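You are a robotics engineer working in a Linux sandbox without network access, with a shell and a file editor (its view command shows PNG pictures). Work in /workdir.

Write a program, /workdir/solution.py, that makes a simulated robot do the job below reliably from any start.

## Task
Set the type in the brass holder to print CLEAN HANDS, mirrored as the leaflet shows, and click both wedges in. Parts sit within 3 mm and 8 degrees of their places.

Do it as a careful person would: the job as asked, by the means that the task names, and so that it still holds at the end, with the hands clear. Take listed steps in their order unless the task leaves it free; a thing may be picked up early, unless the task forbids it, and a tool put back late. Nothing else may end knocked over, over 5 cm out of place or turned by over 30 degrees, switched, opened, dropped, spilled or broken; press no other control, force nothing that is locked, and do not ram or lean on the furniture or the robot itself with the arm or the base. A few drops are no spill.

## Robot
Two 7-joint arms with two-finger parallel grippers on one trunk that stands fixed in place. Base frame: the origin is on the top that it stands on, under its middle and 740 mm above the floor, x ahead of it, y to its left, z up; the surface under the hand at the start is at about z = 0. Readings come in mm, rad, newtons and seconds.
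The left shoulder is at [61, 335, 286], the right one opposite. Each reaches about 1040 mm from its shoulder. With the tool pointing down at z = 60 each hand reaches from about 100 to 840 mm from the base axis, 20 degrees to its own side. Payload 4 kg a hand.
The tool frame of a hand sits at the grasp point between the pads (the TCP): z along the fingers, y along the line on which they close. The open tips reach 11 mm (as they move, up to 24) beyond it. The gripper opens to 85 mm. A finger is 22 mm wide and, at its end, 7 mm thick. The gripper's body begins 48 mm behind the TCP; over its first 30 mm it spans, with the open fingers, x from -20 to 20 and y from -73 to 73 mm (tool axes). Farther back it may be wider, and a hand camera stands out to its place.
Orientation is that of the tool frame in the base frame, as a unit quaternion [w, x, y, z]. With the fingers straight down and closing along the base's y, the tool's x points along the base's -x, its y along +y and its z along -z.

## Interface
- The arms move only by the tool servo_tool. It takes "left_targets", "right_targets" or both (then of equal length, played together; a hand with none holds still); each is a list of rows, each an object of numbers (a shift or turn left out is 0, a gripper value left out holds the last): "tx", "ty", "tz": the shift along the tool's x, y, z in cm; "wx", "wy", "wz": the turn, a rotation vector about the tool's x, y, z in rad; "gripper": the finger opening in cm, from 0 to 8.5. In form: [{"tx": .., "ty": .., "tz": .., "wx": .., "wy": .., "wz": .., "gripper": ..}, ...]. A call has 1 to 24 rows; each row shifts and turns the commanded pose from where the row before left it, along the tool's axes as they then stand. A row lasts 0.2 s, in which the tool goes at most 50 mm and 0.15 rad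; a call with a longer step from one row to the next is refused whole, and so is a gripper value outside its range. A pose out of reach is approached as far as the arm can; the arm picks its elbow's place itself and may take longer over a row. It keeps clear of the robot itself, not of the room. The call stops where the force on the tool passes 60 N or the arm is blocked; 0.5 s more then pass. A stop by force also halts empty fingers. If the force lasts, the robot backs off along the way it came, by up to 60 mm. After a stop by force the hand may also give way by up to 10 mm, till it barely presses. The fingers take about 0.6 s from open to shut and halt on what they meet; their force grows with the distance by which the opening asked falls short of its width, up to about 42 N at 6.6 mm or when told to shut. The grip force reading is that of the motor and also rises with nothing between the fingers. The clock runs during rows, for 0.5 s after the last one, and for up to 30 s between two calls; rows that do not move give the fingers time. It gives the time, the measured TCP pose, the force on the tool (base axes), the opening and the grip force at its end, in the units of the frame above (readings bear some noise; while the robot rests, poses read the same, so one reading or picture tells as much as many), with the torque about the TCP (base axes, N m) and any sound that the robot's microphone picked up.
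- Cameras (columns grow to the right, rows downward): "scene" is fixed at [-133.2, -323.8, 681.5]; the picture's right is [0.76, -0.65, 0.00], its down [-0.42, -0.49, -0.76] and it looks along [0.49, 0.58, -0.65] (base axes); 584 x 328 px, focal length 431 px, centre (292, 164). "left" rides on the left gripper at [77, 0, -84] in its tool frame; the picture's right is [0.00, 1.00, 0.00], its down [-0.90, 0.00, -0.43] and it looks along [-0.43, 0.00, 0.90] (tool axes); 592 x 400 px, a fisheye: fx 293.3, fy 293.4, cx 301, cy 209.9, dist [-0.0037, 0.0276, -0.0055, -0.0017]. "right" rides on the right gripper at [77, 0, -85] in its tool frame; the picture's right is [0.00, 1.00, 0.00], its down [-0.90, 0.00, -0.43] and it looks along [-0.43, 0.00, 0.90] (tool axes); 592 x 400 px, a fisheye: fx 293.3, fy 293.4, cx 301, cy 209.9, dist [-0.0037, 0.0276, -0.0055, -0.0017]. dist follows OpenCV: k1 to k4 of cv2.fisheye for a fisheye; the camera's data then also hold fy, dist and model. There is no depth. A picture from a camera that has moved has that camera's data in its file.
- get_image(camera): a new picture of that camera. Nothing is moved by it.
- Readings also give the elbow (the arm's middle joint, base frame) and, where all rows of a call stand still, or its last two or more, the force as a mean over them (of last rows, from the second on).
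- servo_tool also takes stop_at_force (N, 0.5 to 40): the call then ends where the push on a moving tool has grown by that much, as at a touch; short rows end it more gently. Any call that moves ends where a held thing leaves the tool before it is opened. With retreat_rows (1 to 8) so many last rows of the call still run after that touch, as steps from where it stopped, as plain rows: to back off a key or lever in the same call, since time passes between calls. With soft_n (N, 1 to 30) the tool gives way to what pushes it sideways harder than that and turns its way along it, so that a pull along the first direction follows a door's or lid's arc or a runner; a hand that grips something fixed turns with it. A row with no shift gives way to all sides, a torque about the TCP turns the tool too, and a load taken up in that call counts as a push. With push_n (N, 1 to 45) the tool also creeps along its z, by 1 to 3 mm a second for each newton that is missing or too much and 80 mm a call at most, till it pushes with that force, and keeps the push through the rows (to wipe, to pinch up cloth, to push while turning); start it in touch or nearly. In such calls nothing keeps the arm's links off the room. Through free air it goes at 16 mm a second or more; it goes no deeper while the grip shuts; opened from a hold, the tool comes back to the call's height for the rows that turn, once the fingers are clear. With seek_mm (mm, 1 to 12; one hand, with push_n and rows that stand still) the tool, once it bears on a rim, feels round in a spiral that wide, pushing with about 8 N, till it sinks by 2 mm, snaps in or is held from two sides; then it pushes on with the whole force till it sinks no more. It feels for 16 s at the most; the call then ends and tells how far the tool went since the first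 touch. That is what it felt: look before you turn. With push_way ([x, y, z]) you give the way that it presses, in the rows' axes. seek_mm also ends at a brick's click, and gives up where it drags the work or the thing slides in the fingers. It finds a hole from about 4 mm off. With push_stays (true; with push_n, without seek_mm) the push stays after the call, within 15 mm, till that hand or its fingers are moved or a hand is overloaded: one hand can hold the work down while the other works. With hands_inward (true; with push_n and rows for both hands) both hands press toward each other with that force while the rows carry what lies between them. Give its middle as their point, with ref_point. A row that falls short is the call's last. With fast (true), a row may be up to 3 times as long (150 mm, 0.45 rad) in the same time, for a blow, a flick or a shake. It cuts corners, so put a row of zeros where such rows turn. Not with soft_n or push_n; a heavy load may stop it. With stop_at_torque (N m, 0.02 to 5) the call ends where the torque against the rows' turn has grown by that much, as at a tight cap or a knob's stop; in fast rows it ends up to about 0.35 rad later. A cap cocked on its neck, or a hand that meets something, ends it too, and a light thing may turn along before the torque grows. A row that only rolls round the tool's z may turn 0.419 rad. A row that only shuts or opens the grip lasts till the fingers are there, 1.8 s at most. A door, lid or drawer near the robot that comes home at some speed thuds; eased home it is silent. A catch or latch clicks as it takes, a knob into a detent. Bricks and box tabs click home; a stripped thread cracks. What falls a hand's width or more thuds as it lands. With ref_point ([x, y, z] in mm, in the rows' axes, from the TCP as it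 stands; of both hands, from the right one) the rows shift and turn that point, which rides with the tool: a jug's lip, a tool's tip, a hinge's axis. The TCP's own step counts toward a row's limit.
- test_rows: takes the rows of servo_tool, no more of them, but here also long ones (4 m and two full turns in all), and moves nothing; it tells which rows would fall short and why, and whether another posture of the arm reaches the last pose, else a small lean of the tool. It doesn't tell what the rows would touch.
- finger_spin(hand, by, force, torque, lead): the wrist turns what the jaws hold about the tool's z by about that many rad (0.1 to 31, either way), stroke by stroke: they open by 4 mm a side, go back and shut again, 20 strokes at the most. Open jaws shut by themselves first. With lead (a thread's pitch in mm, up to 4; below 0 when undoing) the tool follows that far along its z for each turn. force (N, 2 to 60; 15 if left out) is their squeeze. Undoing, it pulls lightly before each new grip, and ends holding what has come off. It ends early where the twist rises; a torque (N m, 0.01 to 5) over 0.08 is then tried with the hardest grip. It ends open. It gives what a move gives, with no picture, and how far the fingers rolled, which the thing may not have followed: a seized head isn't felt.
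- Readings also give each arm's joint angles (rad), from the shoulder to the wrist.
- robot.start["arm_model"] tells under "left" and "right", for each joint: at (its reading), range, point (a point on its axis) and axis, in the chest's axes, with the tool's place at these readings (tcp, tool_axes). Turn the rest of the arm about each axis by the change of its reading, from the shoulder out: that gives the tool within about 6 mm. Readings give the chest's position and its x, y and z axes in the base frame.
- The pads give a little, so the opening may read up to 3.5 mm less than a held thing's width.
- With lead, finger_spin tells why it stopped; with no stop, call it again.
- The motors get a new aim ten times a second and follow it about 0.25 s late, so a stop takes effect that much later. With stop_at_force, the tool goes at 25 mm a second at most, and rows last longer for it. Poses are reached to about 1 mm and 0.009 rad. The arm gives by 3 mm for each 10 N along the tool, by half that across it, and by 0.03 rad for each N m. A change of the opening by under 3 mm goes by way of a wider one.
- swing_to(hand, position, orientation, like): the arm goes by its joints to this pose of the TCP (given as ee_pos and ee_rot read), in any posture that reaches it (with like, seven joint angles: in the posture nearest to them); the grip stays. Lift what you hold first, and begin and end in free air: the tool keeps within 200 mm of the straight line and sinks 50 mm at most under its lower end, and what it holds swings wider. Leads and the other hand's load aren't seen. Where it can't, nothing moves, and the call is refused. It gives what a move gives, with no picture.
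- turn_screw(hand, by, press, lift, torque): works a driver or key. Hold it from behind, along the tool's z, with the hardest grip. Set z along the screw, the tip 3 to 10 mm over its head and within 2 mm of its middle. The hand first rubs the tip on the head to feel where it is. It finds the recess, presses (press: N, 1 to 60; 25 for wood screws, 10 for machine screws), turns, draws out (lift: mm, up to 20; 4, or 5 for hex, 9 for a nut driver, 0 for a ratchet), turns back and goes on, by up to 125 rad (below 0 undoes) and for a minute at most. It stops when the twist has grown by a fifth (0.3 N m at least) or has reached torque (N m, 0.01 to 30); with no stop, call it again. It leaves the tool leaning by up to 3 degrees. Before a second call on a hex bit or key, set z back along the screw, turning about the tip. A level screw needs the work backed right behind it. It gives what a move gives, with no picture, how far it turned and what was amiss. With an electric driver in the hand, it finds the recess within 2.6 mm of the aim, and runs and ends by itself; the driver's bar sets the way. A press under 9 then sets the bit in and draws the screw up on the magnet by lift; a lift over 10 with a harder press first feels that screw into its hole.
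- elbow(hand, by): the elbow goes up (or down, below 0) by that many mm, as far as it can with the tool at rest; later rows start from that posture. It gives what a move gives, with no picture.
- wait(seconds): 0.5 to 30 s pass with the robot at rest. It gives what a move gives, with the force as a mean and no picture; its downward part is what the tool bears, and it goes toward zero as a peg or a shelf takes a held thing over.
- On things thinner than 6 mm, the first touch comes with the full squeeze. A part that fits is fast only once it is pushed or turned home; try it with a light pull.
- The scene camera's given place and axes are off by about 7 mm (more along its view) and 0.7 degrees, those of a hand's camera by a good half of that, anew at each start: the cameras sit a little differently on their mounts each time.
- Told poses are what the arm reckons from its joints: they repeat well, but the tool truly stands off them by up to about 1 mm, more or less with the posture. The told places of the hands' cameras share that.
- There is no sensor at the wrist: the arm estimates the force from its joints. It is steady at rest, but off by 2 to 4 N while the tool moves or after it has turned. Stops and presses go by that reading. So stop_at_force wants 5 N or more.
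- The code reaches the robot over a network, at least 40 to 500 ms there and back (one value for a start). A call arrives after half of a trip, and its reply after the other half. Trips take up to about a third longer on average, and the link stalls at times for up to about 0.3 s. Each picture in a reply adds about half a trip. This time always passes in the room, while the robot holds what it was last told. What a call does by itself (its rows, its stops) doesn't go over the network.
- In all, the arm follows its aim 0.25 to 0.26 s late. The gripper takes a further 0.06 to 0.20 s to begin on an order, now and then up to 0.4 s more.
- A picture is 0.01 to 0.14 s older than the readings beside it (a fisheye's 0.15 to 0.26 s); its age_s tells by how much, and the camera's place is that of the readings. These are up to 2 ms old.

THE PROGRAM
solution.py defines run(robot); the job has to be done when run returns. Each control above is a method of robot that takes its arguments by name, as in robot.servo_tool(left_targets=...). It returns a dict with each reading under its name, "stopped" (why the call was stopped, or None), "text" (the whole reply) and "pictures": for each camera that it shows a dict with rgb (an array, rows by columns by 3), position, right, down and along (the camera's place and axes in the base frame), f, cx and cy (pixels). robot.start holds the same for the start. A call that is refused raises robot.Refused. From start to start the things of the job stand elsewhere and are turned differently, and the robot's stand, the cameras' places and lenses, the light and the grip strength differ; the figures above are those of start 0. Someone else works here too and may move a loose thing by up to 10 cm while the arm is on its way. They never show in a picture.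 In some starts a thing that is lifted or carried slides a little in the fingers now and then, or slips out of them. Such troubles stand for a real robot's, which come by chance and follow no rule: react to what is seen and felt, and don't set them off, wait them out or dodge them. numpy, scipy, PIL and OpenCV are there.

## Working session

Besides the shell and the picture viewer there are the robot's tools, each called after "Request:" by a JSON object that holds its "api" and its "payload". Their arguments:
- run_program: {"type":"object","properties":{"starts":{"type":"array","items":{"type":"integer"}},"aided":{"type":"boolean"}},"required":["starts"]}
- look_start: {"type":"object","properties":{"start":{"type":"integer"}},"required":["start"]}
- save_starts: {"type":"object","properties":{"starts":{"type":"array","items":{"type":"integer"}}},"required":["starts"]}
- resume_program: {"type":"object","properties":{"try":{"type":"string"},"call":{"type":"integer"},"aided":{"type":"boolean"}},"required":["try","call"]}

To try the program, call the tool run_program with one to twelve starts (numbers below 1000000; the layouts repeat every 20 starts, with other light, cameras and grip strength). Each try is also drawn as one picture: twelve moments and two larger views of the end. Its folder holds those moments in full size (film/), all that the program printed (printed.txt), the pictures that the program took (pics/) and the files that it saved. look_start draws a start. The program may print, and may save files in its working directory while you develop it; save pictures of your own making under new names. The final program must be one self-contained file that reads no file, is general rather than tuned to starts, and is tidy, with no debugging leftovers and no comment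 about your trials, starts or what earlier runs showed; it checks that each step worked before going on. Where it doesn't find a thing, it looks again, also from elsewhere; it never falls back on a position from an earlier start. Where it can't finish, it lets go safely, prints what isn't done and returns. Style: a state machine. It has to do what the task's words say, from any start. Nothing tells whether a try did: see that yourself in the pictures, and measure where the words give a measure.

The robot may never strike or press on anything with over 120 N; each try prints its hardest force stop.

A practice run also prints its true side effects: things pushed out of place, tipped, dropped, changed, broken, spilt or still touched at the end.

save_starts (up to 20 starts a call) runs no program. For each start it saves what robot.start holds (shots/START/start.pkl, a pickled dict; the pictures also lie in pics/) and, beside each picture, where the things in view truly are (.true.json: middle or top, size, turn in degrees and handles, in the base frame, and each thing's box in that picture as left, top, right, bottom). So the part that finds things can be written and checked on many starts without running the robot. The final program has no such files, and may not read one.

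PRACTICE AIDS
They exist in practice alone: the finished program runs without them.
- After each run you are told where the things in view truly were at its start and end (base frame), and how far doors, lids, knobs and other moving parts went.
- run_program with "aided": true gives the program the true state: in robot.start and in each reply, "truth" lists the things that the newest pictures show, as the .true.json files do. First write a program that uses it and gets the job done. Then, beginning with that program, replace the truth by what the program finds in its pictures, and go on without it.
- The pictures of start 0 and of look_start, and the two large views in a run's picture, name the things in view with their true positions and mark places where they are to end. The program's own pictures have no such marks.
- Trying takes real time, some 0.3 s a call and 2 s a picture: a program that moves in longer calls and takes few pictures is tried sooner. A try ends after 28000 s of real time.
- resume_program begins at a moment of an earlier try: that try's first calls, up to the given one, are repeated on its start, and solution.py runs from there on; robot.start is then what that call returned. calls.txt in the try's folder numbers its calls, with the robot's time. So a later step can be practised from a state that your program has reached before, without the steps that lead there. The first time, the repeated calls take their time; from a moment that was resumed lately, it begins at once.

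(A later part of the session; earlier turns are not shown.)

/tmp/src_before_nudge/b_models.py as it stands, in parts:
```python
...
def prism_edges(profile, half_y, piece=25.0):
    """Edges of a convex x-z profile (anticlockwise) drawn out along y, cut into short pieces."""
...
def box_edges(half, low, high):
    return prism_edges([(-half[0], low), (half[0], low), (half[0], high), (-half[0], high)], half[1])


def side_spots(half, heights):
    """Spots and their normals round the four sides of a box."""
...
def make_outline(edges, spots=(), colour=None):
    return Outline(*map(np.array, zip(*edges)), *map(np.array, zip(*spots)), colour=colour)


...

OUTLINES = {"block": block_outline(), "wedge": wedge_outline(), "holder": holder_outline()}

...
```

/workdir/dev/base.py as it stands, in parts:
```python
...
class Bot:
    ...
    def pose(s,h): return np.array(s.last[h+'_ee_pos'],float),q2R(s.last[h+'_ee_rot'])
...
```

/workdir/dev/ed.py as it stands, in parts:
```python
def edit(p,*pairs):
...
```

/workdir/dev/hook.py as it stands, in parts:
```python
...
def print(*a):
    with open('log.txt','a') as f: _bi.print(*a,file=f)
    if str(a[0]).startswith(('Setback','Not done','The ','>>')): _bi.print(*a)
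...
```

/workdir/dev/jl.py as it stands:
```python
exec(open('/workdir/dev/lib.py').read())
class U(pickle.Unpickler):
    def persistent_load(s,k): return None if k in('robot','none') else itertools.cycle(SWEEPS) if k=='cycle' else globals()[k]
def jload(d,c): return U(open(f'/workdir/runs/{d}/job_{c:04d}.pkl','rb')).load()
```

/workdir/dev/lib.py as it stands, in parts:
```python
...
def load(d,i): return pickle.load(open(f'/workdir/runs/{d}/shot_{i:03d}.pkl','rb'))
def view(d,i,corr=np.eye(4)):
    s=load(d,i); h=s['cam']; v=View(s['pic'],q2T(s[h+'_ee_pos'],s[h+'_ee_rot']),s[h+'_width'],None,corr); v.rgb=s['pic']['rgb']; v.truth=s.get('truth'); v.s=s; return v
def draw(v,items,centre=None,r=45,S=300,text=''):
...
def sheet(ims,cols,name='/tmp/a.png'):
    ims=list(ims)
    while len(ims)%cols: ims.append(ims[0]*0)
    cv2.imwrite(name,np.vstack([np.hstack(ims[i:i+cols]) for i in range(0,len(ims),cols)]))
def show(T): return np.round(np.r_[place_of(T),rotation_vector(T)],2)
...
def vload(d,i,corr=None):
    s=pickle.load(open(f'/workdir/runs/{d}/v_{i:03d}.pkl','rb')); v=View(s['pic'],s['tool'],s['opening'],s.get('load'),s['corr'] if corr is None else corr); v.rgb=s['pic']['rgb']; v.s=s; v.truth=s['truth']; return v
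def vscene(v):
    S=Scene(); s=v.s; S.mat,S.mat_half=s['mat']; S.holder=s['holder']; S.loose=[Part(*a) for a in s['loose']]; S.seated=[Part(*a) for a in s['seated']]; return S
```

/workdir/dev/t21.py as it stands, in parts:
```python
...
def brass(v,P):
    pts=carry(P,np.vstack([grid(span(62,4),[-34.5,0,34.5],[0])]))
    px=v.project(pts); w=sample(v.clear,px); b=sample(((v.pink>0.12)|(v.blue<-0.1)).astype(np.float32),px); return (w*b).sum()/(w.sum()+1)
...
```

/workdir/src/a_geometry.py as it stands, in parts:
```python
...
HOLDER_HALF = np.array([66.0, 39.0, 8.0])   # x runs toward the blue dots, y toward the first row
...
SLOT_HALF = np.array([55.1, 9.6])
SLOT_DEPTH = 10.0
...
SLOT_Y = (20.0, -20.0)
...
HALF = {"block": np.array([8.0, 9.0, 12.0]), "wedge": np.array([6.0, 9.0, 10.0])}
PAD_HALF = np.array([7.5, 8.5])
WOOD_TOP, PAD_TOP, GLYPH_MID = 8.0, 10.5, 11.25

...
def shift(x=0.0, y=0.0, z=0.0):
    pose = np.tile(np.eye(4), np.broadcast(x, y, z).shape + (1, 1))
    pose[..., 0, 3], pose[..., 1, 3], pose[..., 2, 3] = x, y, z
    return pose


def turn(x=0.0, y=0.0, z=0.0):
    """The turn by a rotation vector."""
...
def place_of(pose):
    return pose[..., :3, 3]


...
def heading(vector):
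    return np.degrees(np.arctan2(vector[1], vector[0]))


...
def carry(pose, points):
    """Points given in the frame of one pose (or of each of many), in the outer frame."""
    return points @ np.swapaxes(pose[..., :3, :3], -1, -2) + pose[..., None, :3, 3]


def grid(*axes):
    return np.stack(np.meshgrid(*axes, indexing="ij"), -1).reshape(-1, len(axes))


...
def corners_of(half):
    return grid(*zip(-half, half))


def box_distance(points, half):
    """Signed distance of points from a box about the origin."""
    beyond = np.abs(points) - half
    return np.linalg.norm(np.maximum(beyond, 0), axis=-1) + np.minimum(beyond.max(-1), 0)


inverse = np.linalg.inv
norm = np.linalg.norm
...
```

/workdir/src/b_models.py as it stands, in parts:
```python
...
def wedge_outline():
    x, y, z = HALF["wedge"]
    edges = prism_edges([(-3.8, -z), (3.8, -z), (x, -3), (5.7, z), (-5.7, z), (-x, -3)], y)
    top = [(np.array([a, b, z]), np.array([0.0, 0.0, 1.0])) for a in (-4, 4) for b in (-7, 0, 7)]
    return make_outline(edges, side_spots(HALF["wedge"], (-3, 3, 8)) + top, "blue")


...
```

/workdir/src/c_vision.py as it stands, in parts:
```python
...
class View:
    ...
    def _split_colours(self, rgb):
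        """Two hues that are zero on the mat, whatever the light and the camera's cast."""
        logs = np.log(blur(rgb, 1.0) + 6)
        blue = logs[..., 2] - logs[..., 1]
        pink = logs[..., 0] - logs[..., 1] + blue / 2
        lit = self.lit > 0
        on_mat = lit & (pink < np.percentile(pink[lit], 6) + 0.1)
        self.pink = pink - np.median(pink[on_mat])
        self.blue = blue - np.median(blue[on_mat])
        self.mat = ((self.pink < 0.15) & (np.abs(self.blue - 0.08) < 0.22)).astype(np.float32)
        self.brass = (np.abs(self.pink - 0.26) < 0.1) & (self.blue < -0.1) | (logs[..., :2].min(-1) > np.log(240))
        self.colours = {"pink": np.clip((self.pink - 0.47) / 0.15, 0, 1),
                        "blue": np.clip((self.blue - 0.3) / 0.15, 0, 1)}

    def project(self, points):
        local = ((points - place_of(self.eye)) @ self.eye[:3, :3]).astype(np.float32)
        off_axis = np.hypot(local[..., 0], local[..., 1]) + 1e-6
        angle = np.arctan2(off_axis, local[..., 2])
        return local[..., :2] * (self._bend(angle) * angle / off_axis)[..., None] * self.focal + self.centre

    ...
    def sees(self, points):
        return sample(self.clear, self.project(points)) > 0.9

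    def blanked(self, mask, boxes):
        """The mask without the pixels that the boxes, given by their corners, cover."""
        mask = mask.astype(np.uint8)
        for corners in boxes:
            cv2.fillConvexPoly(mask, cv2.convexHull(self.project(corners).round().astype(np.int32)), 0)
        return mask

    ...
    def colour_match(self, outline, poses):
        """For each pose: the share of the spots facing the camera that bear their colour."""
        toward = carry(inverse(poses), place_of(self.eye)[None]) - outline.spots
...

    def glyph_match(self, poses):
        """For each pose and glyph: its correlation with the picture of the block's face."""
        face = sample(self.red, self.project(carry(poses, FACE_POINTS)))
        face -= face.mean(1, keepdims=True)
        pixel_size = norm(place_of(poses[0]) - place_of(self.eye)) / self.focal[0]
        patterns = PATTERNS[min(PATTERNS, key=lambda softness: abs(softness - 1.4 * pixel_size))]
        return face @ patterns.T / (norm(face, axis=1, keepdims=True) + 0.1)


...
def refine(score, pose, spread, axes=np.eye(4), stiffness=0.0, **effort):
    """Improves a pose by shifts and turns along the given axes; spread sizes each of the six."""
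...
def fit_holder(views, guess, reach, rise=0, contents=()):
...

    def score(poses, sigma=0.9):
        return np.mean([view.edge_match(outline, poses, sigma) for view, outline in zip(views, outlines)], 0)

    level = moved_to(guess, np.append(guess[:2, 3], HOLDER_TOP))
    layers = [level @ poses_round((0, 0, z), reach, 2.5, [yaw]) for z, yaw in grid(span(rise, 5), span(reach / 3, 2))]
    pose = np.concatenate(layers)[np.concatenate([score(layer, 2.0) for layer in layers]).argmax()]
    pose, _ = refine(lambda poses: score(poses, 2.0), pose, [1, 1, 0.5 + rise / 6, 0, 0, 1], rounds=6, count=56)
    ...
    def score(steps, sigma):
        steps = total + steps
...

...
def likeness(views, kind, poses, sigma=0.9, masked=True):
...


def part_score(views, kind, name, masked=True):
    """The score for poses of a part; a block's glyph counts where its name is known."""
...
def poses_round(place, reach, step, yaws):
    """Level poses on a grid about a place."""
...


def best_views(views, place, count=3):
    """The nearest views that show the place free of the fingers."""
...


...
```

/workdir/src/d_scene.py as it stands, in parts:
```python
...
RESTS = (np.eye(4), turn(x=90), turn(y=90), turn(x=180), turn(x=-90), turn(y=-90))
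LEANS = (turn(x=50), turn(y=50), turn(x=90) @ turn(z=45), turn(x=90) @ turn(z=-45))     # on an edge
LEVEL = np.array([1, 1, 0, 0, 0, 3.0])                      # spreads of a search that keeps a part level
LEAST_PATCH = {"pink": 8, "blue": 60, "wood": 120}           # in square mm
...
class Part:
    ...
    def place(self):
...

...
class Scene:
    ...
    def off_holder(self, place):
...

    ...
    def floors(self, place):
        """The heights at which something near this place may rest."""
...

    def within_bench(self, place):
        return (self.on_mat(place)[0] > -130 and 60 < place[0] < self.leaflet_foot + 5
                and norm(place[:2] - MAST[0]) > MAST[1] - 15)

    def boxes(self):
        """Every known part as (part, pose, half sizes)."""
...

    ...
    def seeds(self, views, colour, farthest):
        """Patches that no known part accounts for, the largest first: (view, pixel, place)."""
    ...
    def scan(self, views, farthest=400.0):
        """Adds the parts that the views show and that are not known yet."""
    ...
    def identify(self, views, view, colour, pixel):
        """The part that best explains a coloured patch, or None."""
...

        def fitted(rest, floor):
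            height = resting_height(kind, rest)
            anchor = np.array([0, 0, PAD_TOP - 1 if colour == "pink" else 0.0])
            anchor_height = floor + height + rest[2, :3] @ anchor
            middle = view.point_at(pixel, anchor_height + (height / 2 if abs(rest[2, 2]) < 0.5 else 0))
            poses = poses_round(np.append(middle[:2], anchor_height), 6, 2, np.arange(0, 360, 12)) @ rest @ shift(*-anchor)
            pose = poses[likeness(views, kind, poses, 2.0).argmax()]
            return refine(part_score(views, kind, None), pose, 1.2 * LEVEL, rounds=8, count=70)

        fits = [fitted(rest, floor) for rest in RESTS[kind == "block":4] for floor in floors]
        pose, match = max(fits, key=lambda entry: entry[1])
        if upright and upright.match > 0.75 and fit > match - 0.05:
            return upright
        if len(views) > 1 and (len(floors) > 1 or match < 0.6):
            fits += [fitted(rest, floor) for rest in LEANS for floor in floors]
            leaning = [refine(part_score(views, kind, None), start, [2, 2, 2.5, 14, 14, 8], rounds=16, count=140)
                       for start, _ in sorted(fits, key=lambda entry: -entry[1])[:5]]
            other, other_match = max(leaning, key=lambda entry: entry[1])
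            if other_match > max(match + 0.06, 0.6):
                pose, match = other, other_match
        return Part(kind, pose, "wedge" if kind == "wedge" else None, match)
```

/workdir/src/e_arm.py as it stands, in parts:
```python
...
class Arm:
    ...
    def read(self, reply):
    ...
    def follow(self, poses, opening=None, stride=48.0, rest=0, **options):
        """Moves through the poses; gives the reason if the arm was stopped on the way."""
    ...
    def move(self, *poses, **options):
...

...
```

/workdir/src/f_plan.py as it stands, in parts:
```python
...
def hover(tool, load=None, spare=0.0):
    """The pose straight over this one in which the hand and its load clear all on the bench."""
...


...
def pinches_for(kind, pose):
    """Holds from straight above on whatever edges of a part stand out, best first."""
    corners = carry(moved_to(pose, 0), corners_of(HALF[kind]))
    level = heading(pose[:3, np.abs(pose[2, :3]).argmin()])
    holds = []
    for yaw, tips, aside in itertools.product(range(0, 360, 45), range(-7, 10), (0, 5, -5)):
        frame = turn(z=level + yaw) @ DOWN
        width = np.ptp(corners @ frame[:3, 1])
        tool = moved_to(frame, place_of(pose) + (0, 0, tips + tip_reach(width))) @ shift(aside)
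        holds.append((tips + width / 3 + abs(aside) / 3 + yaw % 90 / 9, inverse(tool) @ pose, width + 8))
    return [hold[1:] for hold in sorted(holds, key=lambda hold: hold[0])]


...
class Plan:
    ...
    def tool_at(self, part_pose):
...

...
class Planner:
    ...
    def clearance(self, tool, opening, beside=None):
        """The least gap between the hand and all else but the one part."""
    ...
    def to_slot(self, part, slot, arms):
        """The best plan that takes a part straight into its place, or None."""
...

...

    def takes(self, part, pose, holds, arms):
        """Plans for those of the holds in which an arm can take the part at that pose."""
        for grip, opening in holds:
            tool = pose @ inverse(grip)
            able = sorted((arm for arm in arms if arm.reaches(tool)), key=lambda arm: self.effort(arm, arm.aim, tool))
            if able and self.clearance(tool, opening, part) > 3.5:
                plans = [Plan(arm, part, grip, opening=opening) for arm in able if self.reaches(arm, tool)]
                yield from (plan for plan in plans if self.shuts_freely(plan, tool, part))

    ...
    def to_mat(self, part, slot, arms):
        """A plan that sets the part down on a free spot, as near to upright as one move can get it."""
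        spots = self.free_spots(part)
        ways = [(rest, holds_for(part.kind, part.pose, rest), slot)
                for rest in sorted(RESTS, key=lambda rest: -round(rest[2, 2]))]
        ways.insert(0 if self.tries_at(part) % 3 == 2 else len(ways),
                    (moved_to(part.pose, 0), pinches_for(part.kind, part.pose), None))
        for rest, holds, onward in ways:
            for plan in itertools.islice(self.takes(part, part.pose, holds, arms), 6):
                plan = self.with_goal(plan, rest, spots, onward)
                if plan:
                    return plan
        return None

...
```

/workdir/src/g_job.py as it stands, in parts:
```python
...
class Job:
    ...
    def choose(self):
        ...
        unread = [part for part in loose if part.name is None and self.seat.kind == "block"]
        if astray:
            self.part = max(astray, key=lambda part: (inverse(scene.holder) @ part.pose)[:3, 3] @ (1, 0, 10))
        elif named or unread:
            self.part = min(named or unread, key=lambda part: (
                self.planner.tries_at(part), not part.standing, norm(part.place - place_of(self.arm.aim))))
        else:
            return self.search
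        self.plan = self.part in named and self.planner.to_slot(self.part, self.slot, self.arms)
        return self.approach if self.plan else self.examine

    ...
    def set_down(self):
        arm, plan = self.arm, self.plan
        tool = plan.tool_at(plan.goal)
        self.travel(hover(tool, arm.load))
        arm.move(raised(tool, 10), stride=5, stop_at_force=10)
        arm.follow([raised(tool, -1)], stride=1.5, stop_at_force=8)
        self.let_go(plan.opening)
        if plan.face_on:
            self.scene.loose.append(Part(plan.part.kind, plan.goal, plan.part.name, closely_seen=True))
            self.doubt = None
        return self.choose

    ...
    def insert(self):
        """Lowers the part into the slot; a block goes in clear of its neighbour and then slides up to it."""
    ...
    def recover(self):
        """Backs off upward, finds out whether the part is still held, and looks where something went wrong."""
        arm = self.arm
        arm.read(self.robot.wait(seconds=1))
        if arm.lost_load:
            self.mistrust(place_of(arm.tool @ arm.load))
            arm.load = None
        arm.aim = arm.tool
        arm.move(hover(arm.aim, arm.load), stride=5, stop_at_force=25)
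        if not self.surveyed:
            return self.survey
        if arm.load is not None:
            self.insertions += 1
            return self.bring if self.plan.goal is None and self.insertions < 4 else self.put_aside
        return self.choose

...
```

```bash
cd /workdir; cat > dev/t33.py <<'E'
exec(open('/workdir/dev/lib.py').read())
prof=[(-3.8,-10),(3.8,-10),(6,-3),(5.7,10),(-5.7,10),(-6,-3)]
WC=np.array([(x,y,z) for x,z in prof for y in(-9,9)],float)
ang=np.radians(np.arange(0,360,7.5)); ways=np.array([np.cos(ang),np.sin(ang)])
basis=np.array([f(k*ang) for k in(0,1,2) for f in(np.cos,np.sin)]).T
def misfit(view,pose,thr=0.3):
    patch=(view.blue>thr)&~view.blanked(np.ones(view.blue.shape),[carry(pose,corners_of(HALF['wedge']+3))]).astype(bool)
    patch=cv2.morphologyEx(patch.astype(np.uint8),cv2.MORPH_OPEN,np.ones((3,3)))
    px=np.argwhere(patch)[:,::-1]
    r=(px@ways).max(0)-(view.project(carry(pose,WC))@ways).max(0)
    r=r-basis@np.linalg.lstsq(basis,r,rcond=None)[0]
    return np.abs(r).mean()
sets=pickle.load(open('/tmp/wsets.pkl','rb'))
ims=[]
for d,pics,t in sets:
    vs=[vload(d,i) for i in pics]; S=vscene(vs[0]); c=np.array(t['centre'])
    vs=[v for v in vs if v.sees(c[None])[0]]
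    p=S.identify(vs,vs[0],'blue',vs[0].project(c+(0,0,5)))
    a=[refine(part_score(vs,'wedge',None),p.pose@f,0.7*LEVEL) for f in (np.eye(4),turn(x=180))]
    print(d,pics,t['tilt'],t['yaw'],'z axis',p.pose[:3,2].round(1),round(heading(p.pose[:3,2])),[round(m,3) for _,m in a],np.round([[misfit(v,p.pose@f) for v in vs] for f in (np.eye(4),turn(x=180))],2).tolist())
    ims+=[draw(v,[('wedge',p.pose)],c,r=45,S=200) for v in (vs*3)[:3]]
sheet(ims,6)
E
python3 dev/t33.py
```

```text
019_start19 [128, 129, 130] 90 162.0 z axis [-0.9  0.4  0. ] 158 [0.815, 0.789] [[0.47, 0.44, 0.52], [0.43, 0.62, 0.58]]
019_start19 [131, 132, 133] 90 160.0 z axis [-0.9  0.3  0. ] 161 [0.818, 0.793] [[0.51, 0.54, 0.49], [0.45, 0.69, 0.56]]
026_start2 [65, 66, 67] 90 -119.0 z axis [ 0.9 -0.5  0. ] -28 [0.832, 0.758] [[0.26, 0.57, 0.59], [1.2, 1.26, 1.24]]
026_start2 [65, 66, 67] 90 -147.0 z axis [-0.8 -0.5  0. ] -147 [0.799, 0.76] [[0.52, 0.49, 1.49], [0.7, 0.5, 1.2]]
026_start2 [68, 69, 70] 90 -150.0 z axis [-0.9 -0.5  0. ] -150 [0.828, 0.792] [[0.41, 0.48, 0.56], [0.76, 0.43, 0.7]]
026_start2 [71, 72, 73] 90 -41.0 z axis [-0.6 -0.8  0. ] -130 [0.831, 0.758] [[0.39, 0.3, 0.36], [1.29, 1.27, 1.22]]
026_start2 [160, 161, 162] 90 -119.0 z axis [ 0.9 -0.5  0. ] -28 [0.876, 0.801] [[0.32, 0.5, 0.5], [1.28, 1.19, 1.16]]
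026_start2 [163, 164, 165] 90 -121.0 z axis [ 0.9 -0.5  0. ] -29 [0.882, 0.8] [[0.4, 0.47, 0.55], [1.3, 1.27, 1.22]]
026_start3 [182, 183, 184] 90 -117.0 z axis [-0.9  0.3  0. ] 160 [0.792, 0.825] [[1.36, 1.73, 1.32], [0.89, 0.91, 0.71]]
026_start3 [191, 192, 193] 180 80.0 z axis [0. 0. 1.] 0 [0.88, 0.746] [[0.49, 0.43, 0.6], [0.35, 0.34, 0.37]]
026_start5 [192, 193, 194] 90 72.0 z axis [-0.3 -0.9  0. ] -109 [0.798, 0.789] [[0.43, 0.39, 0.44], [0.47, 0.45, 0.55]]
```

View /tmp/a.png

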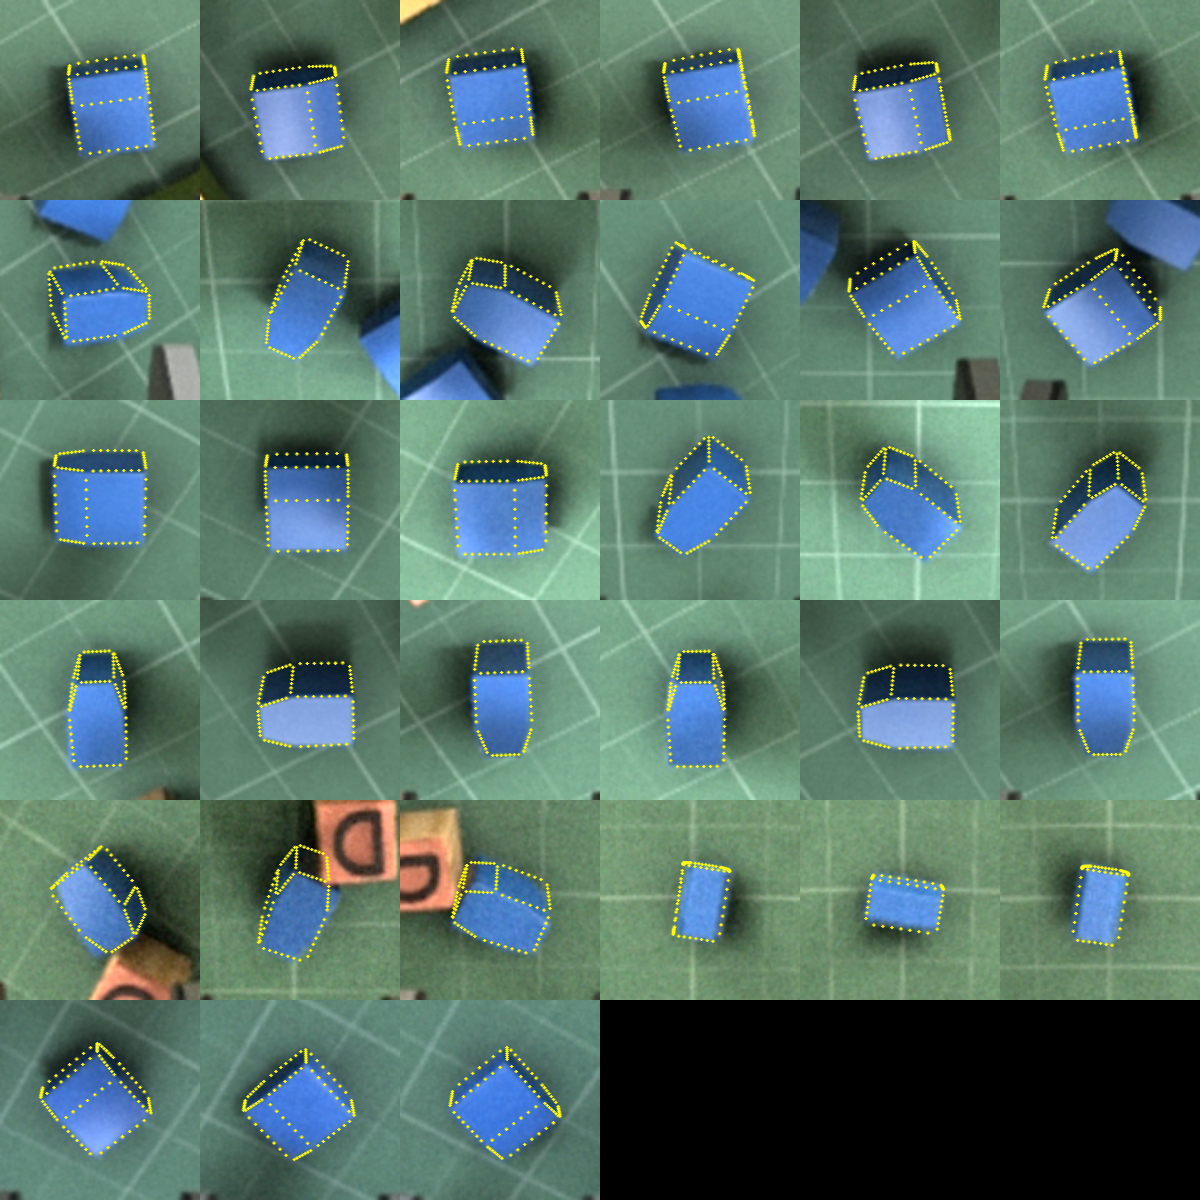

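```bash
cd /workdir; cat dev/t31.py; python3 - <<'E'
import sys; sys.path.insert(0,'dev'); from ed import edit
edit('src/a_geometry.py',('PAD_HALF = np.array([7.5, 8.5])\n','WEDGE_PROFILE = ((-3.8, -10.0), (3.8, -10.0), (6.0, -3.0), (5.7, 10.0), (-5.7, 10.0), (-6.0, -3.0))\nPAD_HALF = np.array([7.5, 8.5])\n'))
edit('src/b_models.py',('''    x, y, z = HALF["wedge"]
    edges = prism_edges([(-3.8, -z), (3.8, -z), (x, -3), (5.7, z), (-5.7, z), (-x, -3)], y)
''','''    _, y, z = HALF["wedge"]
    edges = prism_edges(WEDGE_PROFILE, y)
'''))
edit('src/c_vision.py',('''    def glyph_match(self, poses):''','''    def wedge_misfit(self, pose):
        """How far, in pixels, the blue patch's shape is from that of a wedge at this pose; it tells the tapered end."""
        around = self.blanked(np.ones(self.blue.shape), [carry(pose, corners_of(HALF["wedge"] + 3))]) == 0
        patch = np.argwhere(ndimage.binary_opening(around & (self.blue > 0.3), np.ones((3, 3))))[:, ::-1]
        if not len(patch):
            return 0.0
        corners = np.array([(x, y, z) for x, z in WEDGE_PROFILE for y in (-HALF["wedge"][1], HALF["wedge"][1])])
        angles = np.radians(np.arange(0, 360, 7.5))
        waves = np.array([wave(order * angles) for order in (1, 2, 0) for wave in (np.cos, np.sin)])
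        excess = (patch @ waves[:2]).max(0) - (self.project(carry(pose, corners)) @ waves[:2]).max(0)
        return np.abs(excess - np.linalg.lstsq(waves.T, excess, rcond=None)[0] @ waves).mean()

    def glyph_match(self, poses):'''))
edit('src/d_scene.py',
('''LEANS = (turn(x=50), turn(y=50), turn(x=90) @ turn(z=45), turn(x=90) @ turn(z=-45))     # on an edge
''','''# Tilted onto an edge.
LEANS = (turn(x=50), turn(y=50), turn(x=130), turn(y=130), turn(x=90) @ turn(z=45), turn(x=90) @ turn(z=-45))
'''),
('''    def within_bench(self, place):''','''    def sunk(self, kind, poses):
        """For each pose: how deep a part there would lie within the holder's brass."""
        points = carry(inverse(self.holder) @ poses, grid(*np.linspace(-HALF[kind], HALF[kind], 4).T))
        depths = [-box_distance(points + (0, 0, HOLDER_HALF[2]), HOLDER_HALF)]
        depths += [box_distance(points - (0, y, 0), np.append(SLOT_HALF, SLOT_DEPTH)) for y in SLOT_Y]
        return np.min(depths, 0).max(-1)

    def within_bench(self, place):'''),
('''        def fitted(rest, floor):
''','''        def score(poses, sigma=0.9):
            sunk = self.sunk(kind, poses) if self.off_holder(place)[0] < 25 else 0.0
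            return likeness(views, kind, poses, sigma) - 0.05 * np.maximum(sunk - 2, 0)

        def fitted(rest, floor):
'''),
('''            poses = poses_round(np.append(middle[:2], anchor_height), 6, 2, np.arange(0, 360, 12)) @ rest @ shift(*-anchor)
            pose = poses[likeness(views, kind, poses, 2.0).argmax()]
            return refine(part_score(views, kind, None), pose, 1.2 * LEVEL, rounds=8, count=70)
''','''            poses = poses_round(np.append(middle[:2], anchor_height), 8, 2, np.arange(0, 360, 12))
            poses = poses @ rest @ shift(*-anchor)
            return refine(score, poses[score(poses, 2.0).argmax()], 1.2 * LEVEL, rounds=8, count=70)
'''),
('''            leaning = [refine(part_score(views, kind, None), start, [2, 2, 2.5, 14, 14, 8], rounds=16, count=140)
''','''            leaning = [refine(score, start, [2, 2, 2.5, 14, 14, 8], rounds=16, count=140)
'''),
('''        return Part(kind, pose, "wedge" if kind == "wedge" else None, match)''',
'''        if kind == "block":
            return Part(kind, pose, None, match)
        pose = min((pose, pose @ turn(x=180)), key=lambda pose: sum(view.wedge_misfit(pose) for view in views))
        return Part(kind, pose, "wedge", match)'''))
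edit('src/g_job.py',
('''        self.plan = self.part in named and self.planner.to_slot(self.part, self.slot, self.arms)
''','''        # Only close views from several sides tell which way up a wedge is.
        known = self.part in named and (self.part.kind == "block" or self.part.closely_seen)
        self.plan = known and self.planner.to_slot(self.part, self.slot, self.arms)
'''),
('''plan.part.name, closely_seen=True))''','''plan.part.name))'''))
E
grep -n closely_seen src/*.py
```

```text
exec(open('/workdir/dev/lib.py').read())
for d in sys.argv[1:]:
    groups=[];cur=[]
    for l in open(f'/workdir/runs/{d}/log.txt'):
        if l.startswith('STATE'): 
            if cur: groups.append((st,cur))
            cur=[]; st=l.split()[1]
        elif l.strip().startswith('pic'): cur.append(int(l.split()[1]))
    for st,ids in groups:
        if st not in('examine','recover','choose','inspect') or len(ids)<2: continue
        vs=[vload(d,i) for i in ids[:3]]; S=vscene(vs[0])
        odd=[t for t in vs[0].truth if 'block' in t['name'] or 'wedge' in t['name'] if t['tilt']>10 and t['centre'][2]>17 and best_views(vs,np.array(t['centre'])) and norm(np.array(t['centre'])-place_of(best_views(vs,np.array(t['centre']))[0].eye))<215]
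        h=[t for t in vs[0].truth if 'holder' in t['name']]
        for t in odd:
            c=np.array(t['centre']); S.loose=[p for p in S.loose if norm(p.place-c)>18]; n=len(S.loose); t0=time.process_time(); S.scan(vs,230); t0=time.process_time()-t0
            near=[p for p in S.loose[n:] if norm(p.place-c)<22]
            print(d,st,ids[:3],name(t),t['centre'],t['tilt'],[(norm(p.place-c).round(1),round(np.degrees(np.arccos(p.pose[2,2]))),round(p.match,2)) for p in near],round(t0,1),flush=True)
src/d_scene.py:21:    closely_seen: bool = False
src/d_scene.py:195:        part.pose, part.name, part.match, part.closely_seen = found.pose, found.name, found.match, True
src/g_job.py:244:        known = self.part in named and (self.part.kind == "block" or self.part.closely_seen)
src/g_job.py:254:            if part.name in GLYPHS and not part.closely_seen and names.count(part.name) > max(
src/g_job.py:302:        part.closely_seen = True
```

```bash
cd /workdir; python3 - <<'E'
import sys; sys.path.insert(0,'dev'); from ed import edit
edit('src/f_plan.py',
('''    for yaw, tips, aside in itertools.product(range(0, 360, 45), range(-7, 10), (0, 5, -5)):
''','''    for yaw, tips, aside in itertools.product(range(0, 360, 45), np.arange(-7, corners[:, 2].max() - 3), (0, 5, -5)):
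'''),
('''    def takes(self, part, pose, holds, arms):
        """Plans for those of the holds in which an arm can take the part at that pose."""
''','''    def takes(self, part, pose, holds, arms, gap=3.5):
        """Plans for those of the holds in which an arm can take the part at that pose, with that gap to spare."""
'''),
('''self.clearance(tool, opening, part) > 3.5:''','''self.clearance(tool, opening, part) > gap:'''),
('''        for rest, holds, onward in ways:
            for plan in itertools.islice(self.takes(part, part.pose, holds, arms), 6):''',
'''        for gap, (rest, holds, onward) in itertools.product((3.5, 1.5), ways):
            for plan in itertools.islice(self.takes(part, part.pose, holds, arms, gap), 6):'''))
edit('src/g_job.py',
('''        arm.aim = arm.tool
        arm.move(hover(arm.aim, arm.load), stride=5, stop_at_force=25)
''','''        arm.aim = arm.tool
        clear = hover(arm.aim, arm.load)
        if arm.follow([clear], stride=5, stop_at_force=25):     # an arm that bears on something falls short at first
            arm.move(clear, stride=5, stop_at_force=25)
'''))
E
cat > /tmp/t.py <<'E'
exec(open('/workdir/dev/jl.py').read())
job,st=jload('026_start1',1114); t=time.time()
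pl=job.planner.to_mat(job.part,job.slot,job.arms); print(time.time()-t, pl and (show(inverse(job.scene.holder)@pl.tool_at(job.part.pose)),pl.opening,pl.face_on))
E
python3 /tmp/t.py; (timeout 560 python3 dev/t31.py 026_start3 | head -14 > /tmp/o1) & timeout 560 python3 dev/t31.py 026_start1 026_start2 026_start5 > /tmp/o2; wait; cat /tmp/o1 /tmp/o2
```

```text
1.6046833992004395 (array([  18.28,  -17.78,   39.9 , -179.99,   -1.79,    0.  ]), np.float64(37.81846787930629), np.False_)
026_start3 choose [49, 50, 51] L [325.0, 12.0, 24.0] 90 [(np.float64(20.8), 90, 0.69)] 5.0
026_start3 inspect [52, 53] L [325.0, 12.0, 24.0] 90 [] 0.0
026_start3 examine [54, 55, 56] L [325.0, 12.0, 24.0] 90 [] 0.0
026_start3 examine [59, 60, 61] L [325.0, 12.0, 24.0] 90 [(np.float64(1.0), 94, 0.71)] 5.5
026_start3 choose [62, 63, 64] L [325.0, 12.0, 24.0] 90 [(np.float64(19.0), 90, 0.75)] 5.1
026_start3 inspect [65, 66] L [325.0, 12.0, 24.0] 90 [] 0.0
026_start3 examine [67, 68, 69] L [325.0, 12.0, 24.0] 90 [] 0.0
026_start3 choose [70, 71, 72] L [325.0, 11.0, 24.0] 90 [(np.float64(18.5), 90, 0.71)] 5.5
026_start3 inspect [73, 74] L [325.0, 11.0, 24.0] 90 [] 0.0
026_start3 examine [75, 76, 77] L [325.0, 11.0, 24.0] 90 [] 0.0
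026_start3 choose [78, 79, 80] L [325.0, 11.0, 24.0] 90 [(np.float64(3.2), 90, 0.63)] 5.2
026_start3 inspect [81, 82] L [325.0, 11.0, 24.0] 90 [] 0.0
026_start3 examine [83, 84, 85] L [325.0, 11.0, 24.0] 90 [] 0.0
026_start3 choose [86, 87, 88] L [325.0, 12.0, 24.0] 90 [(np.float64(20.5), 90, 0.72)] 5.4
026_start1 choose [33, 34, 35] L [337.0, -7.0, 31.0] 90 [(np.float64(1.2), 90, 0.79)] 5.2
026_start1 inspect [36, 37] L [337.0, -7.0, 31.0] 90 [(np.float64(1.1), 90, 0.84)] 5.9
026_start1 examine [38, 39, 40] L [337.0, -7.0, 31.0] 90 [(np.float64(0.7), 90, 0.74)] 5.2
026_start1 choose [127, 128, 129] N [284.0, 24.0, 24.0] 90 [(np.float64(2.0), 90, 0.66)] 5.4
026_start1 inspect [130, 131] N [284.0, 24.0, 24.0] 90 [(np.float64(1.5), 90, 0.73)] 4.0
026_start1 examine [132, 133, 134] N [284.0, 24.0, 24.0] 90 [(np.float64(0.4), 91, 0.66)] 5.3
026_start1 choose [153, 154, 155] H [286.0, 16.0, 27.0] 45 [(np.float64(1.7), 47, 0.74)] 7.4
026_start1 inspect [156, 157] H [286.0, 16.0, 27.0] 45 [(np.float64(2.2), 47, 0.77)] 11.6
026_start1 examine [158, 159, 160] H [286.0, 16.0, 27.0] 45 [(np.float64(0.9), 47, 0.73)] 7.6
026_start1 examine [161, 162, 163] H [286.0, 16.0, 27.0] 45 [(np.float64(0.9), 46, 0.74)] 7.5
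026_start1 examine [164, 165, 166] H [286.0, 16.0, 27.0] 45 [(np.float64(0.6), 47, 0.74)] 6.9
026_start1 examine [167, 168, 169] H [286.0, 16.0, 27.0] 45 [(np.float64(1.0), 46, 0.74)] 6.6
026_start1 examine [170, 171, 172] H [286.0, 16.0, 27.0] 45 [(np.float64(1.1), 46, 0.74)] 7.4
026_start1 examine [203, 204, 205] H [286.0, 16.0, 27.0] 45 [(np.float64(0.6), 46, 0.68)] 7.4
026_start1 examine [206, 207, 208] H [286.0, 16.0, 27.0] 45 [(np.float64(0.5), 46, 0.69)] 7.3
026_start1 examine [209, 210, 211] H [286.0, 16.0, 27.0] 45 [(np.float64(0.7), 46, 0.67)] 7.3
026_start1 examine [212, 213, 214] H [286.0, 16.0, 27.0] 45 [(np.float64(0.8), 46, 0.68)] 7.2
026_start1 examine [215, 216, 217] H [286.0, 16.0, 27.0] 45 [(np.float64(0.6), 46, 0.69)] 7.4
026_start2 choose [36, 37, 38] C [380.0, 69.0, 18.0] 180 [(np.float64(0.9), 180, 0.62)] 0.6
026_start2 inspect [39, 40] C [380.0, 69.0, 18.0] 180 [(np.float64(1.2), 180, 0.62)] 5.2
026_start2 examine [41, 42, 43] C [380.0, 69.0, 18.0] 180 [(np.float64(0.7), 180, 0.61)] 0.5
026_start2 choose [79, 80, 81] S [285.0, 113.0, 24.0] 90 [(np.float64(3.0), 91, 0.73)] 5.2
026_start2 inspect [82, 83] S [285.0, 113.0, 24.0] 90 [(np.float64(2.4), 87, 0.74)] 3.9
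026_start2 examine [84, 85, 86] S [285.0, 113.0, 24.0] 90 [(np.float64(1.8), 93, 0.66)] 5.2
026_start2 choose [99, 100, 101] D [280.0, 87.0, 28.0] 63 [(np.float64(2.0), 64, 0.8)] 7.1
026_start2 inspect [102, 103] D [280.0, 87.0, 28.0] 63 [(np.float64(2.3), 65, 0.76)] 4.1
026_start2 examine [104, 105, 106] D [280.0, 87.0, 28.0] 63 [(np.float64(1.8), 70, 0.75)] 5.2
026_start2 choose [122, 123, 124] A [286.0, 40.0, 27.0] 51 [(np.float64(2.5), 53, 0.78)] 5.3
026_start2 inspect [125, 126] A [286.0, 40.0, 27.0] 51 [(np.float64(3.4), 52, 0.79)] 3.8
026_start2 examine [127, 128, 129] A [286.0, 40.0, 27.0] 51 [(np.float64(1.0), 52, 0.77)] 5.3
026_start5 choose [67, 68, 69] S [284.0, 155.0, 20.0] 90 [(np.float64(1.8), 90, 0.71)] 5.4
026_start5 inspect [70, 71] S [284.0, 155.0, 20.0] 90 [(np.float64(1.3), 90, 0.8)] 3.6
026_start5 examine [72, 73, 74] S [284.0, 155.0, 20.0] 90 [(np.float64(0.6), 90, 0.65)] 4.5
026_start5 choose [87, 88, 89] D [296.0, 164.0, 31.0] 90 [(np.float64(1.1), 90, 0.69)] 7.7
026_start5 inspect [90, 91] D [296.0, 164.0, 31.0] 90 [(np.float64(1.7), 90, 0.75)] 5.6
026_start5 examine [92, 93, 94] D [296.0, 164.0, 31.0] 90 [(np.float64(1.4), 90, 0.76)] 7.4
026_start5 choose [171, 172, 173] heart [269.0, 97.0, 31.0] 90 [(np.float64(1.3), 90, 0.76)] 5.3
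026_start5 inspect [174, 175] heart [269.0, 97.0, 31.0] 90 [(np.float64(1.0), 90, 0.8)] 2.3
026_start5 examine [176, 177, 178] heart [269.0, 97.0, 31.0] 90 [(np.float64(1.0), 90, 0.74)] 5.2Traceback (most recent call last):
  File "/workdir/dev/t31.py", line 17, in <module>
    print(d,st,ids[:3],name(t),t['centre'],t['tilt'],[(norm(p.place-c).round(1),round(np.degrees(np.arccos(p.pose[2,2]))),round(p.match,2)) for p in near],round(t0,1),flush=True)
    ~~~~~^^^^^^^^^^^^^^^^^^^^^^^^^^^^^^^^^^^^^^^^^^^^^^^^^^^^^^^^^^^^^^^^^^^^^^^^^^^^^^^^^^^^^^^^^^^^^^^^^^^^^^^^^^^^^^^^^^^^^^^^^^^^^^^^^^^^^^^^^^^^^^^^^^^^^^^^^^^^^^^^^^^^^^^^^
BrokenPipeError: [Errno 32] Broken pipe
Exception ignored on flushing sys.stdout:
BrokenPipeError: [Errno 32] Broken pipe
```

```bash
cd /workdir; cat > /tmp/t.py <<'E'
exec(open('/workdir/dev/lib.py').read())
ims=[];im2=[]
for d,i,c in [('026_start3',49,(325,12,24)),('026_start3',50,(325,12,24)),('026_start3',60,(325,12,24)),('026_start3',226,(286,56,27)),('026_start1',158,(286,16,27)),('026_start5',72,(284,155,20))]:
    v=vload(d,i); ims.append(draw(v,[],c,r=60,S=220,text=str(i)))
    v.rgb=cv2.applyColorMap(np.clip((v.pink-0.1)/0.6*255,0,255).astype(np.uint8),cv2.COLORMAP_JET)[:,:,::-1].copy(); im2.append(draw(v,[],c,r=60,S=220))
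sheet(ims+im2,6)
vs=[vload('026_start3',i) for i in (226,227,228)]; S=vscene(vs[0]); c=np.array([286,56,27.]); S.loose=[p for p in S.loose if norm(p.place-c)>18]; n=len(S.loose); S.scan(vs,230)
print([(p.place.round(1),round(np.degrees(np.arccos(p.pose[2,2]))),round(p.match,2)) for p in S.loose[n:]])
vs=[vload('026_start3',i) for i in (221,222,223)]; S=vscene(vs[0]); c=np.array([286,56,27.]); S.loose=[p for p in S.loose if norm(p.place-c)>18]; n=len(S.loose); S.scan(vs,230)
print([(p.place.round(1),round(np.degrees(np.arccos(p.pose[2,2]))),round(p.match,2)) for p in S.loose[n:]])
E
python3 /tmp/t.py
```

```text
[]
[]
```

View /tmp/a.png

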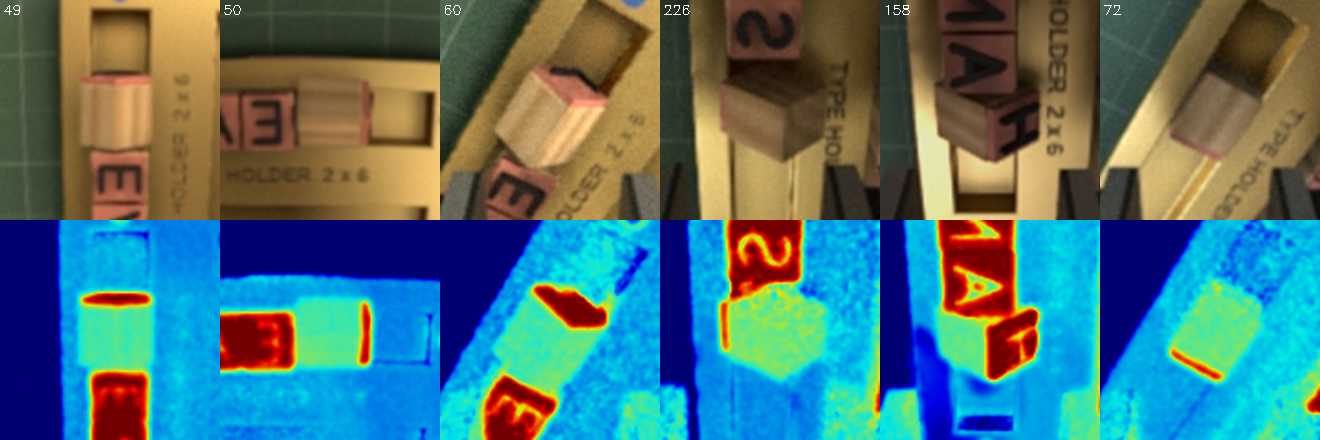

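```bash
cd /workdir; python3 - <<'E'
import sys; sys.path.insert(0,'dev'); from ed import edit
edit('src/b_models.py',
('''OUTLINES = {"block"''','''def wood_outline():
    foot = [(np.array([x, y, -HALF["block"][2]]), np.array([0.0, 0.0, -1.0])) for x in (-5, 0, 5) for y in (-6, 0, 6)]
    return make_outline(box_edges(HALF["block"], -HALF["block"][2], WOOD_TOP),
                        side_spots(HALF["block"], (-9, -3, 3)) + foot, "wood")


WOOD = wood_outline()
OUTLINES = {"block"'''))
edit('src/c_vision.py',
('''                        "blue": np.clip((self.blue - 0.3) / 0.15, 0, 1)}''','''                        "wood": np.clip((self.pink - 0.28) / 0.06, 0, 1),
                        "blue": np.clip((self.blue - 0.3) / 0.15, 0, 1)}'''))
edit('src/d_scene.py',
('''            sunk = self.sunk(kind, poses) if self.off_holder(place)[0] < 25 else 0.0
            return likeness(views, kind, poses, sigma) - 0.05 * np.maximum(sunk - 2, 0)
''','''            match = likeness(views, kind, poses, sigma)
            if self.off_holder(place)[0] < 25:      # there the holder's own edges can pass for a part's
                match -= 0.05 * np.maximum(self.sunk(kind, poses) - 2, 0)
                if kind == "block":
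                    match -= 0.3 * (0.9 - np.mean([view.colour_match(WOOD, poses) for view in views], 0))
            return match
'''))
E
cat > /tmp/t.py <<'E'
exec(open('/workdir/dev/lib.py').read())
ims=[]
for ids in ((226,227,228),(221,222,223),(224,225)):
  vs=[vload('026_start3',i) for i in ids]; S=vscene(vs[0]); c=np.array([286,56,27.]); S.loose=[p for p in S.loose if norm(p.place-c)>18]; n=len(S.loose)
  for col in('pink','wood'):
    for v,px,pl in S.seeds(vs,col,230):
        if norm(pl-c)<30:
            p=S.identify(vs,v,col,px); print(ids,col,pl.round(),S.floors(pl),p.place.round(1),round(np.degrees(np.arccos(p.pose[2,2]))),round(p.match,2),len(best_views(vs,pl)))
            ims.append(draw(v,[('block',p.pose)],c,r=60,S=220))
sheet(ims,6)
E
python3 /tmp/t.py
```

```text
(226, 227, 228) pink [272.  58.  22.] [6.0, 12.0, 22.0] [281.1  56.8  24. ] 180 0.42 3
(226, 227, 228) pink [274.  55.  22.] [6.0, 12.0, 22.0] [283.2  78.3  26.1] 53 0.62 3
(221, 222, 223) pink [274.  57.  22.] [6.0, 12.0, 22.0] [283.3  77.1  24.7] 49 0.75 3
(221, 222, 223) pink [272.  58.  22.] [6.0, 12.0, 22.0] [283.4  77.1  24.8] 49 0.75 3
(224, 225) pink [273.  56.  22.] [6.0, 12.0, 22.0] [284.6  74.9  33.6] 49 0.69 2
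```

View /tmp/a.png

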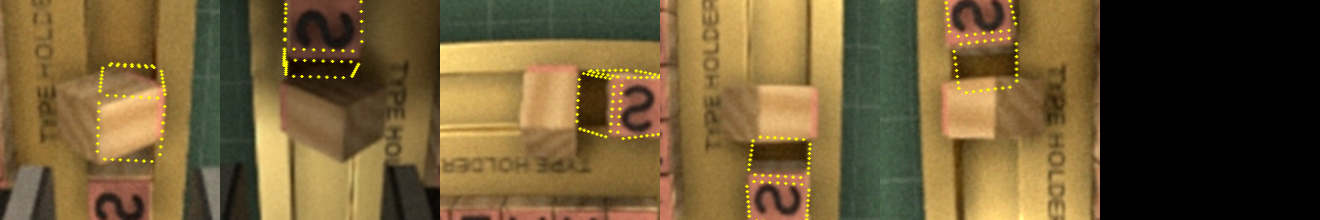

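```bash
cd /workdir; python3 - <<'E'
import sys; sys.path.insert(0,'dev'); from ed import edit
edit('src/d_scene.py',
('''            match = likeness(views, kind, poses, sigma)
''','''            match = likeness(views, kind, poses, sigma)
            for _, known, _ in self.boxes():
                match -= 0.05 * np.maximum(12 - norm(place_of(poses - known), axis=1), 0)
'''))
E
cat >> /tmp/t.py <<'E'
for ids in ((226,227,228),(221,222,223),(224,225)):
  vs=[vload('026_start3',i) for i in ids]; S=vscene(vs[0])
  for yaw in (-90,90):
    T=shift(286,56,27)@turn(z=yaw)@turn(x=132); T,m=refine(part_score(vs,'block',None),T,[1,1,1,3,3,3])
    print(show(T),m,S.sunk('block',T[None]),[v.colour_match(WOOD,T[None]).round(2) for v in vs],[v.colour_match(OUTLINES['block'],T[None]).round(2) for v in vs])
E
python3 /tmp/t.py
```

```text
(226, 227, 228) pink [272.  58.  22.] [6.0, 12.0, 22.0] [281.1  56.8  24. ] 180 0.42 3
(226, 227, 228) pink [274.  55.  22.] [6.0, 12.0, 22.0] [281.1  56.8  24. ] 180 0.42 3
(221, 222, 223) pink [274.  57.  22.] [6.0, 12.0, 22.0] [283.   76.3  33.7] 37 0.7 3
(221, 222, 223) pink [272.  58.  22.] [6.0, 12.0, 22.0] [282.9  76.   33.5] 44 0.71 3
(224, 225) pink [273.  56.  22.] [6.0, 12.0, 22.0] [284.6  74.9  33.6] 49 0.69 2
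[285.61  56.58  26.89  99.14 -98.44 -46.62] 0.5390738886289101 [0.07669649] [array([0.97]), array([0.96]), array([0.97])] [array([0.53]), array([0.]), array([0.63])]
[288.89  57.28  25.93 111.85 103.12  41.66] 0.381768496731711 [4.71443343] [array([0.97]), array([0.95]), array([0.97])] [array([0.11]), array([0.]), array([0.])]
[285.7   56.29  24.92  97.91 -98.61 -45.61] 0.6344416327009154 [1.09169584] [array([0.96]), array([0.96]), array([0.96])] [array([0.68]), array([0.68]), array([0.31])]
[287.36  56.41  26.57 101.53  98.11  44.36] 0.381039446181164 [1.44941108] [array([0.96]), array([0.96]), array([0.96])] [array([0.]), array([0.]), array([0.])]
[285.47  56.62  26.63  98.51 -98.84 -46.14] 0.5848166338074094 [-0.50459936] [array([0.96]), array([0.96])] [array([0.24]), array([0.51])]
[287.67  56.46  25.62 107.21 108.87  32.27] 0.43627047467893393 [3.98794836] [array([0.96]), array([0.96])] [array([0.]), array([0.])]
```

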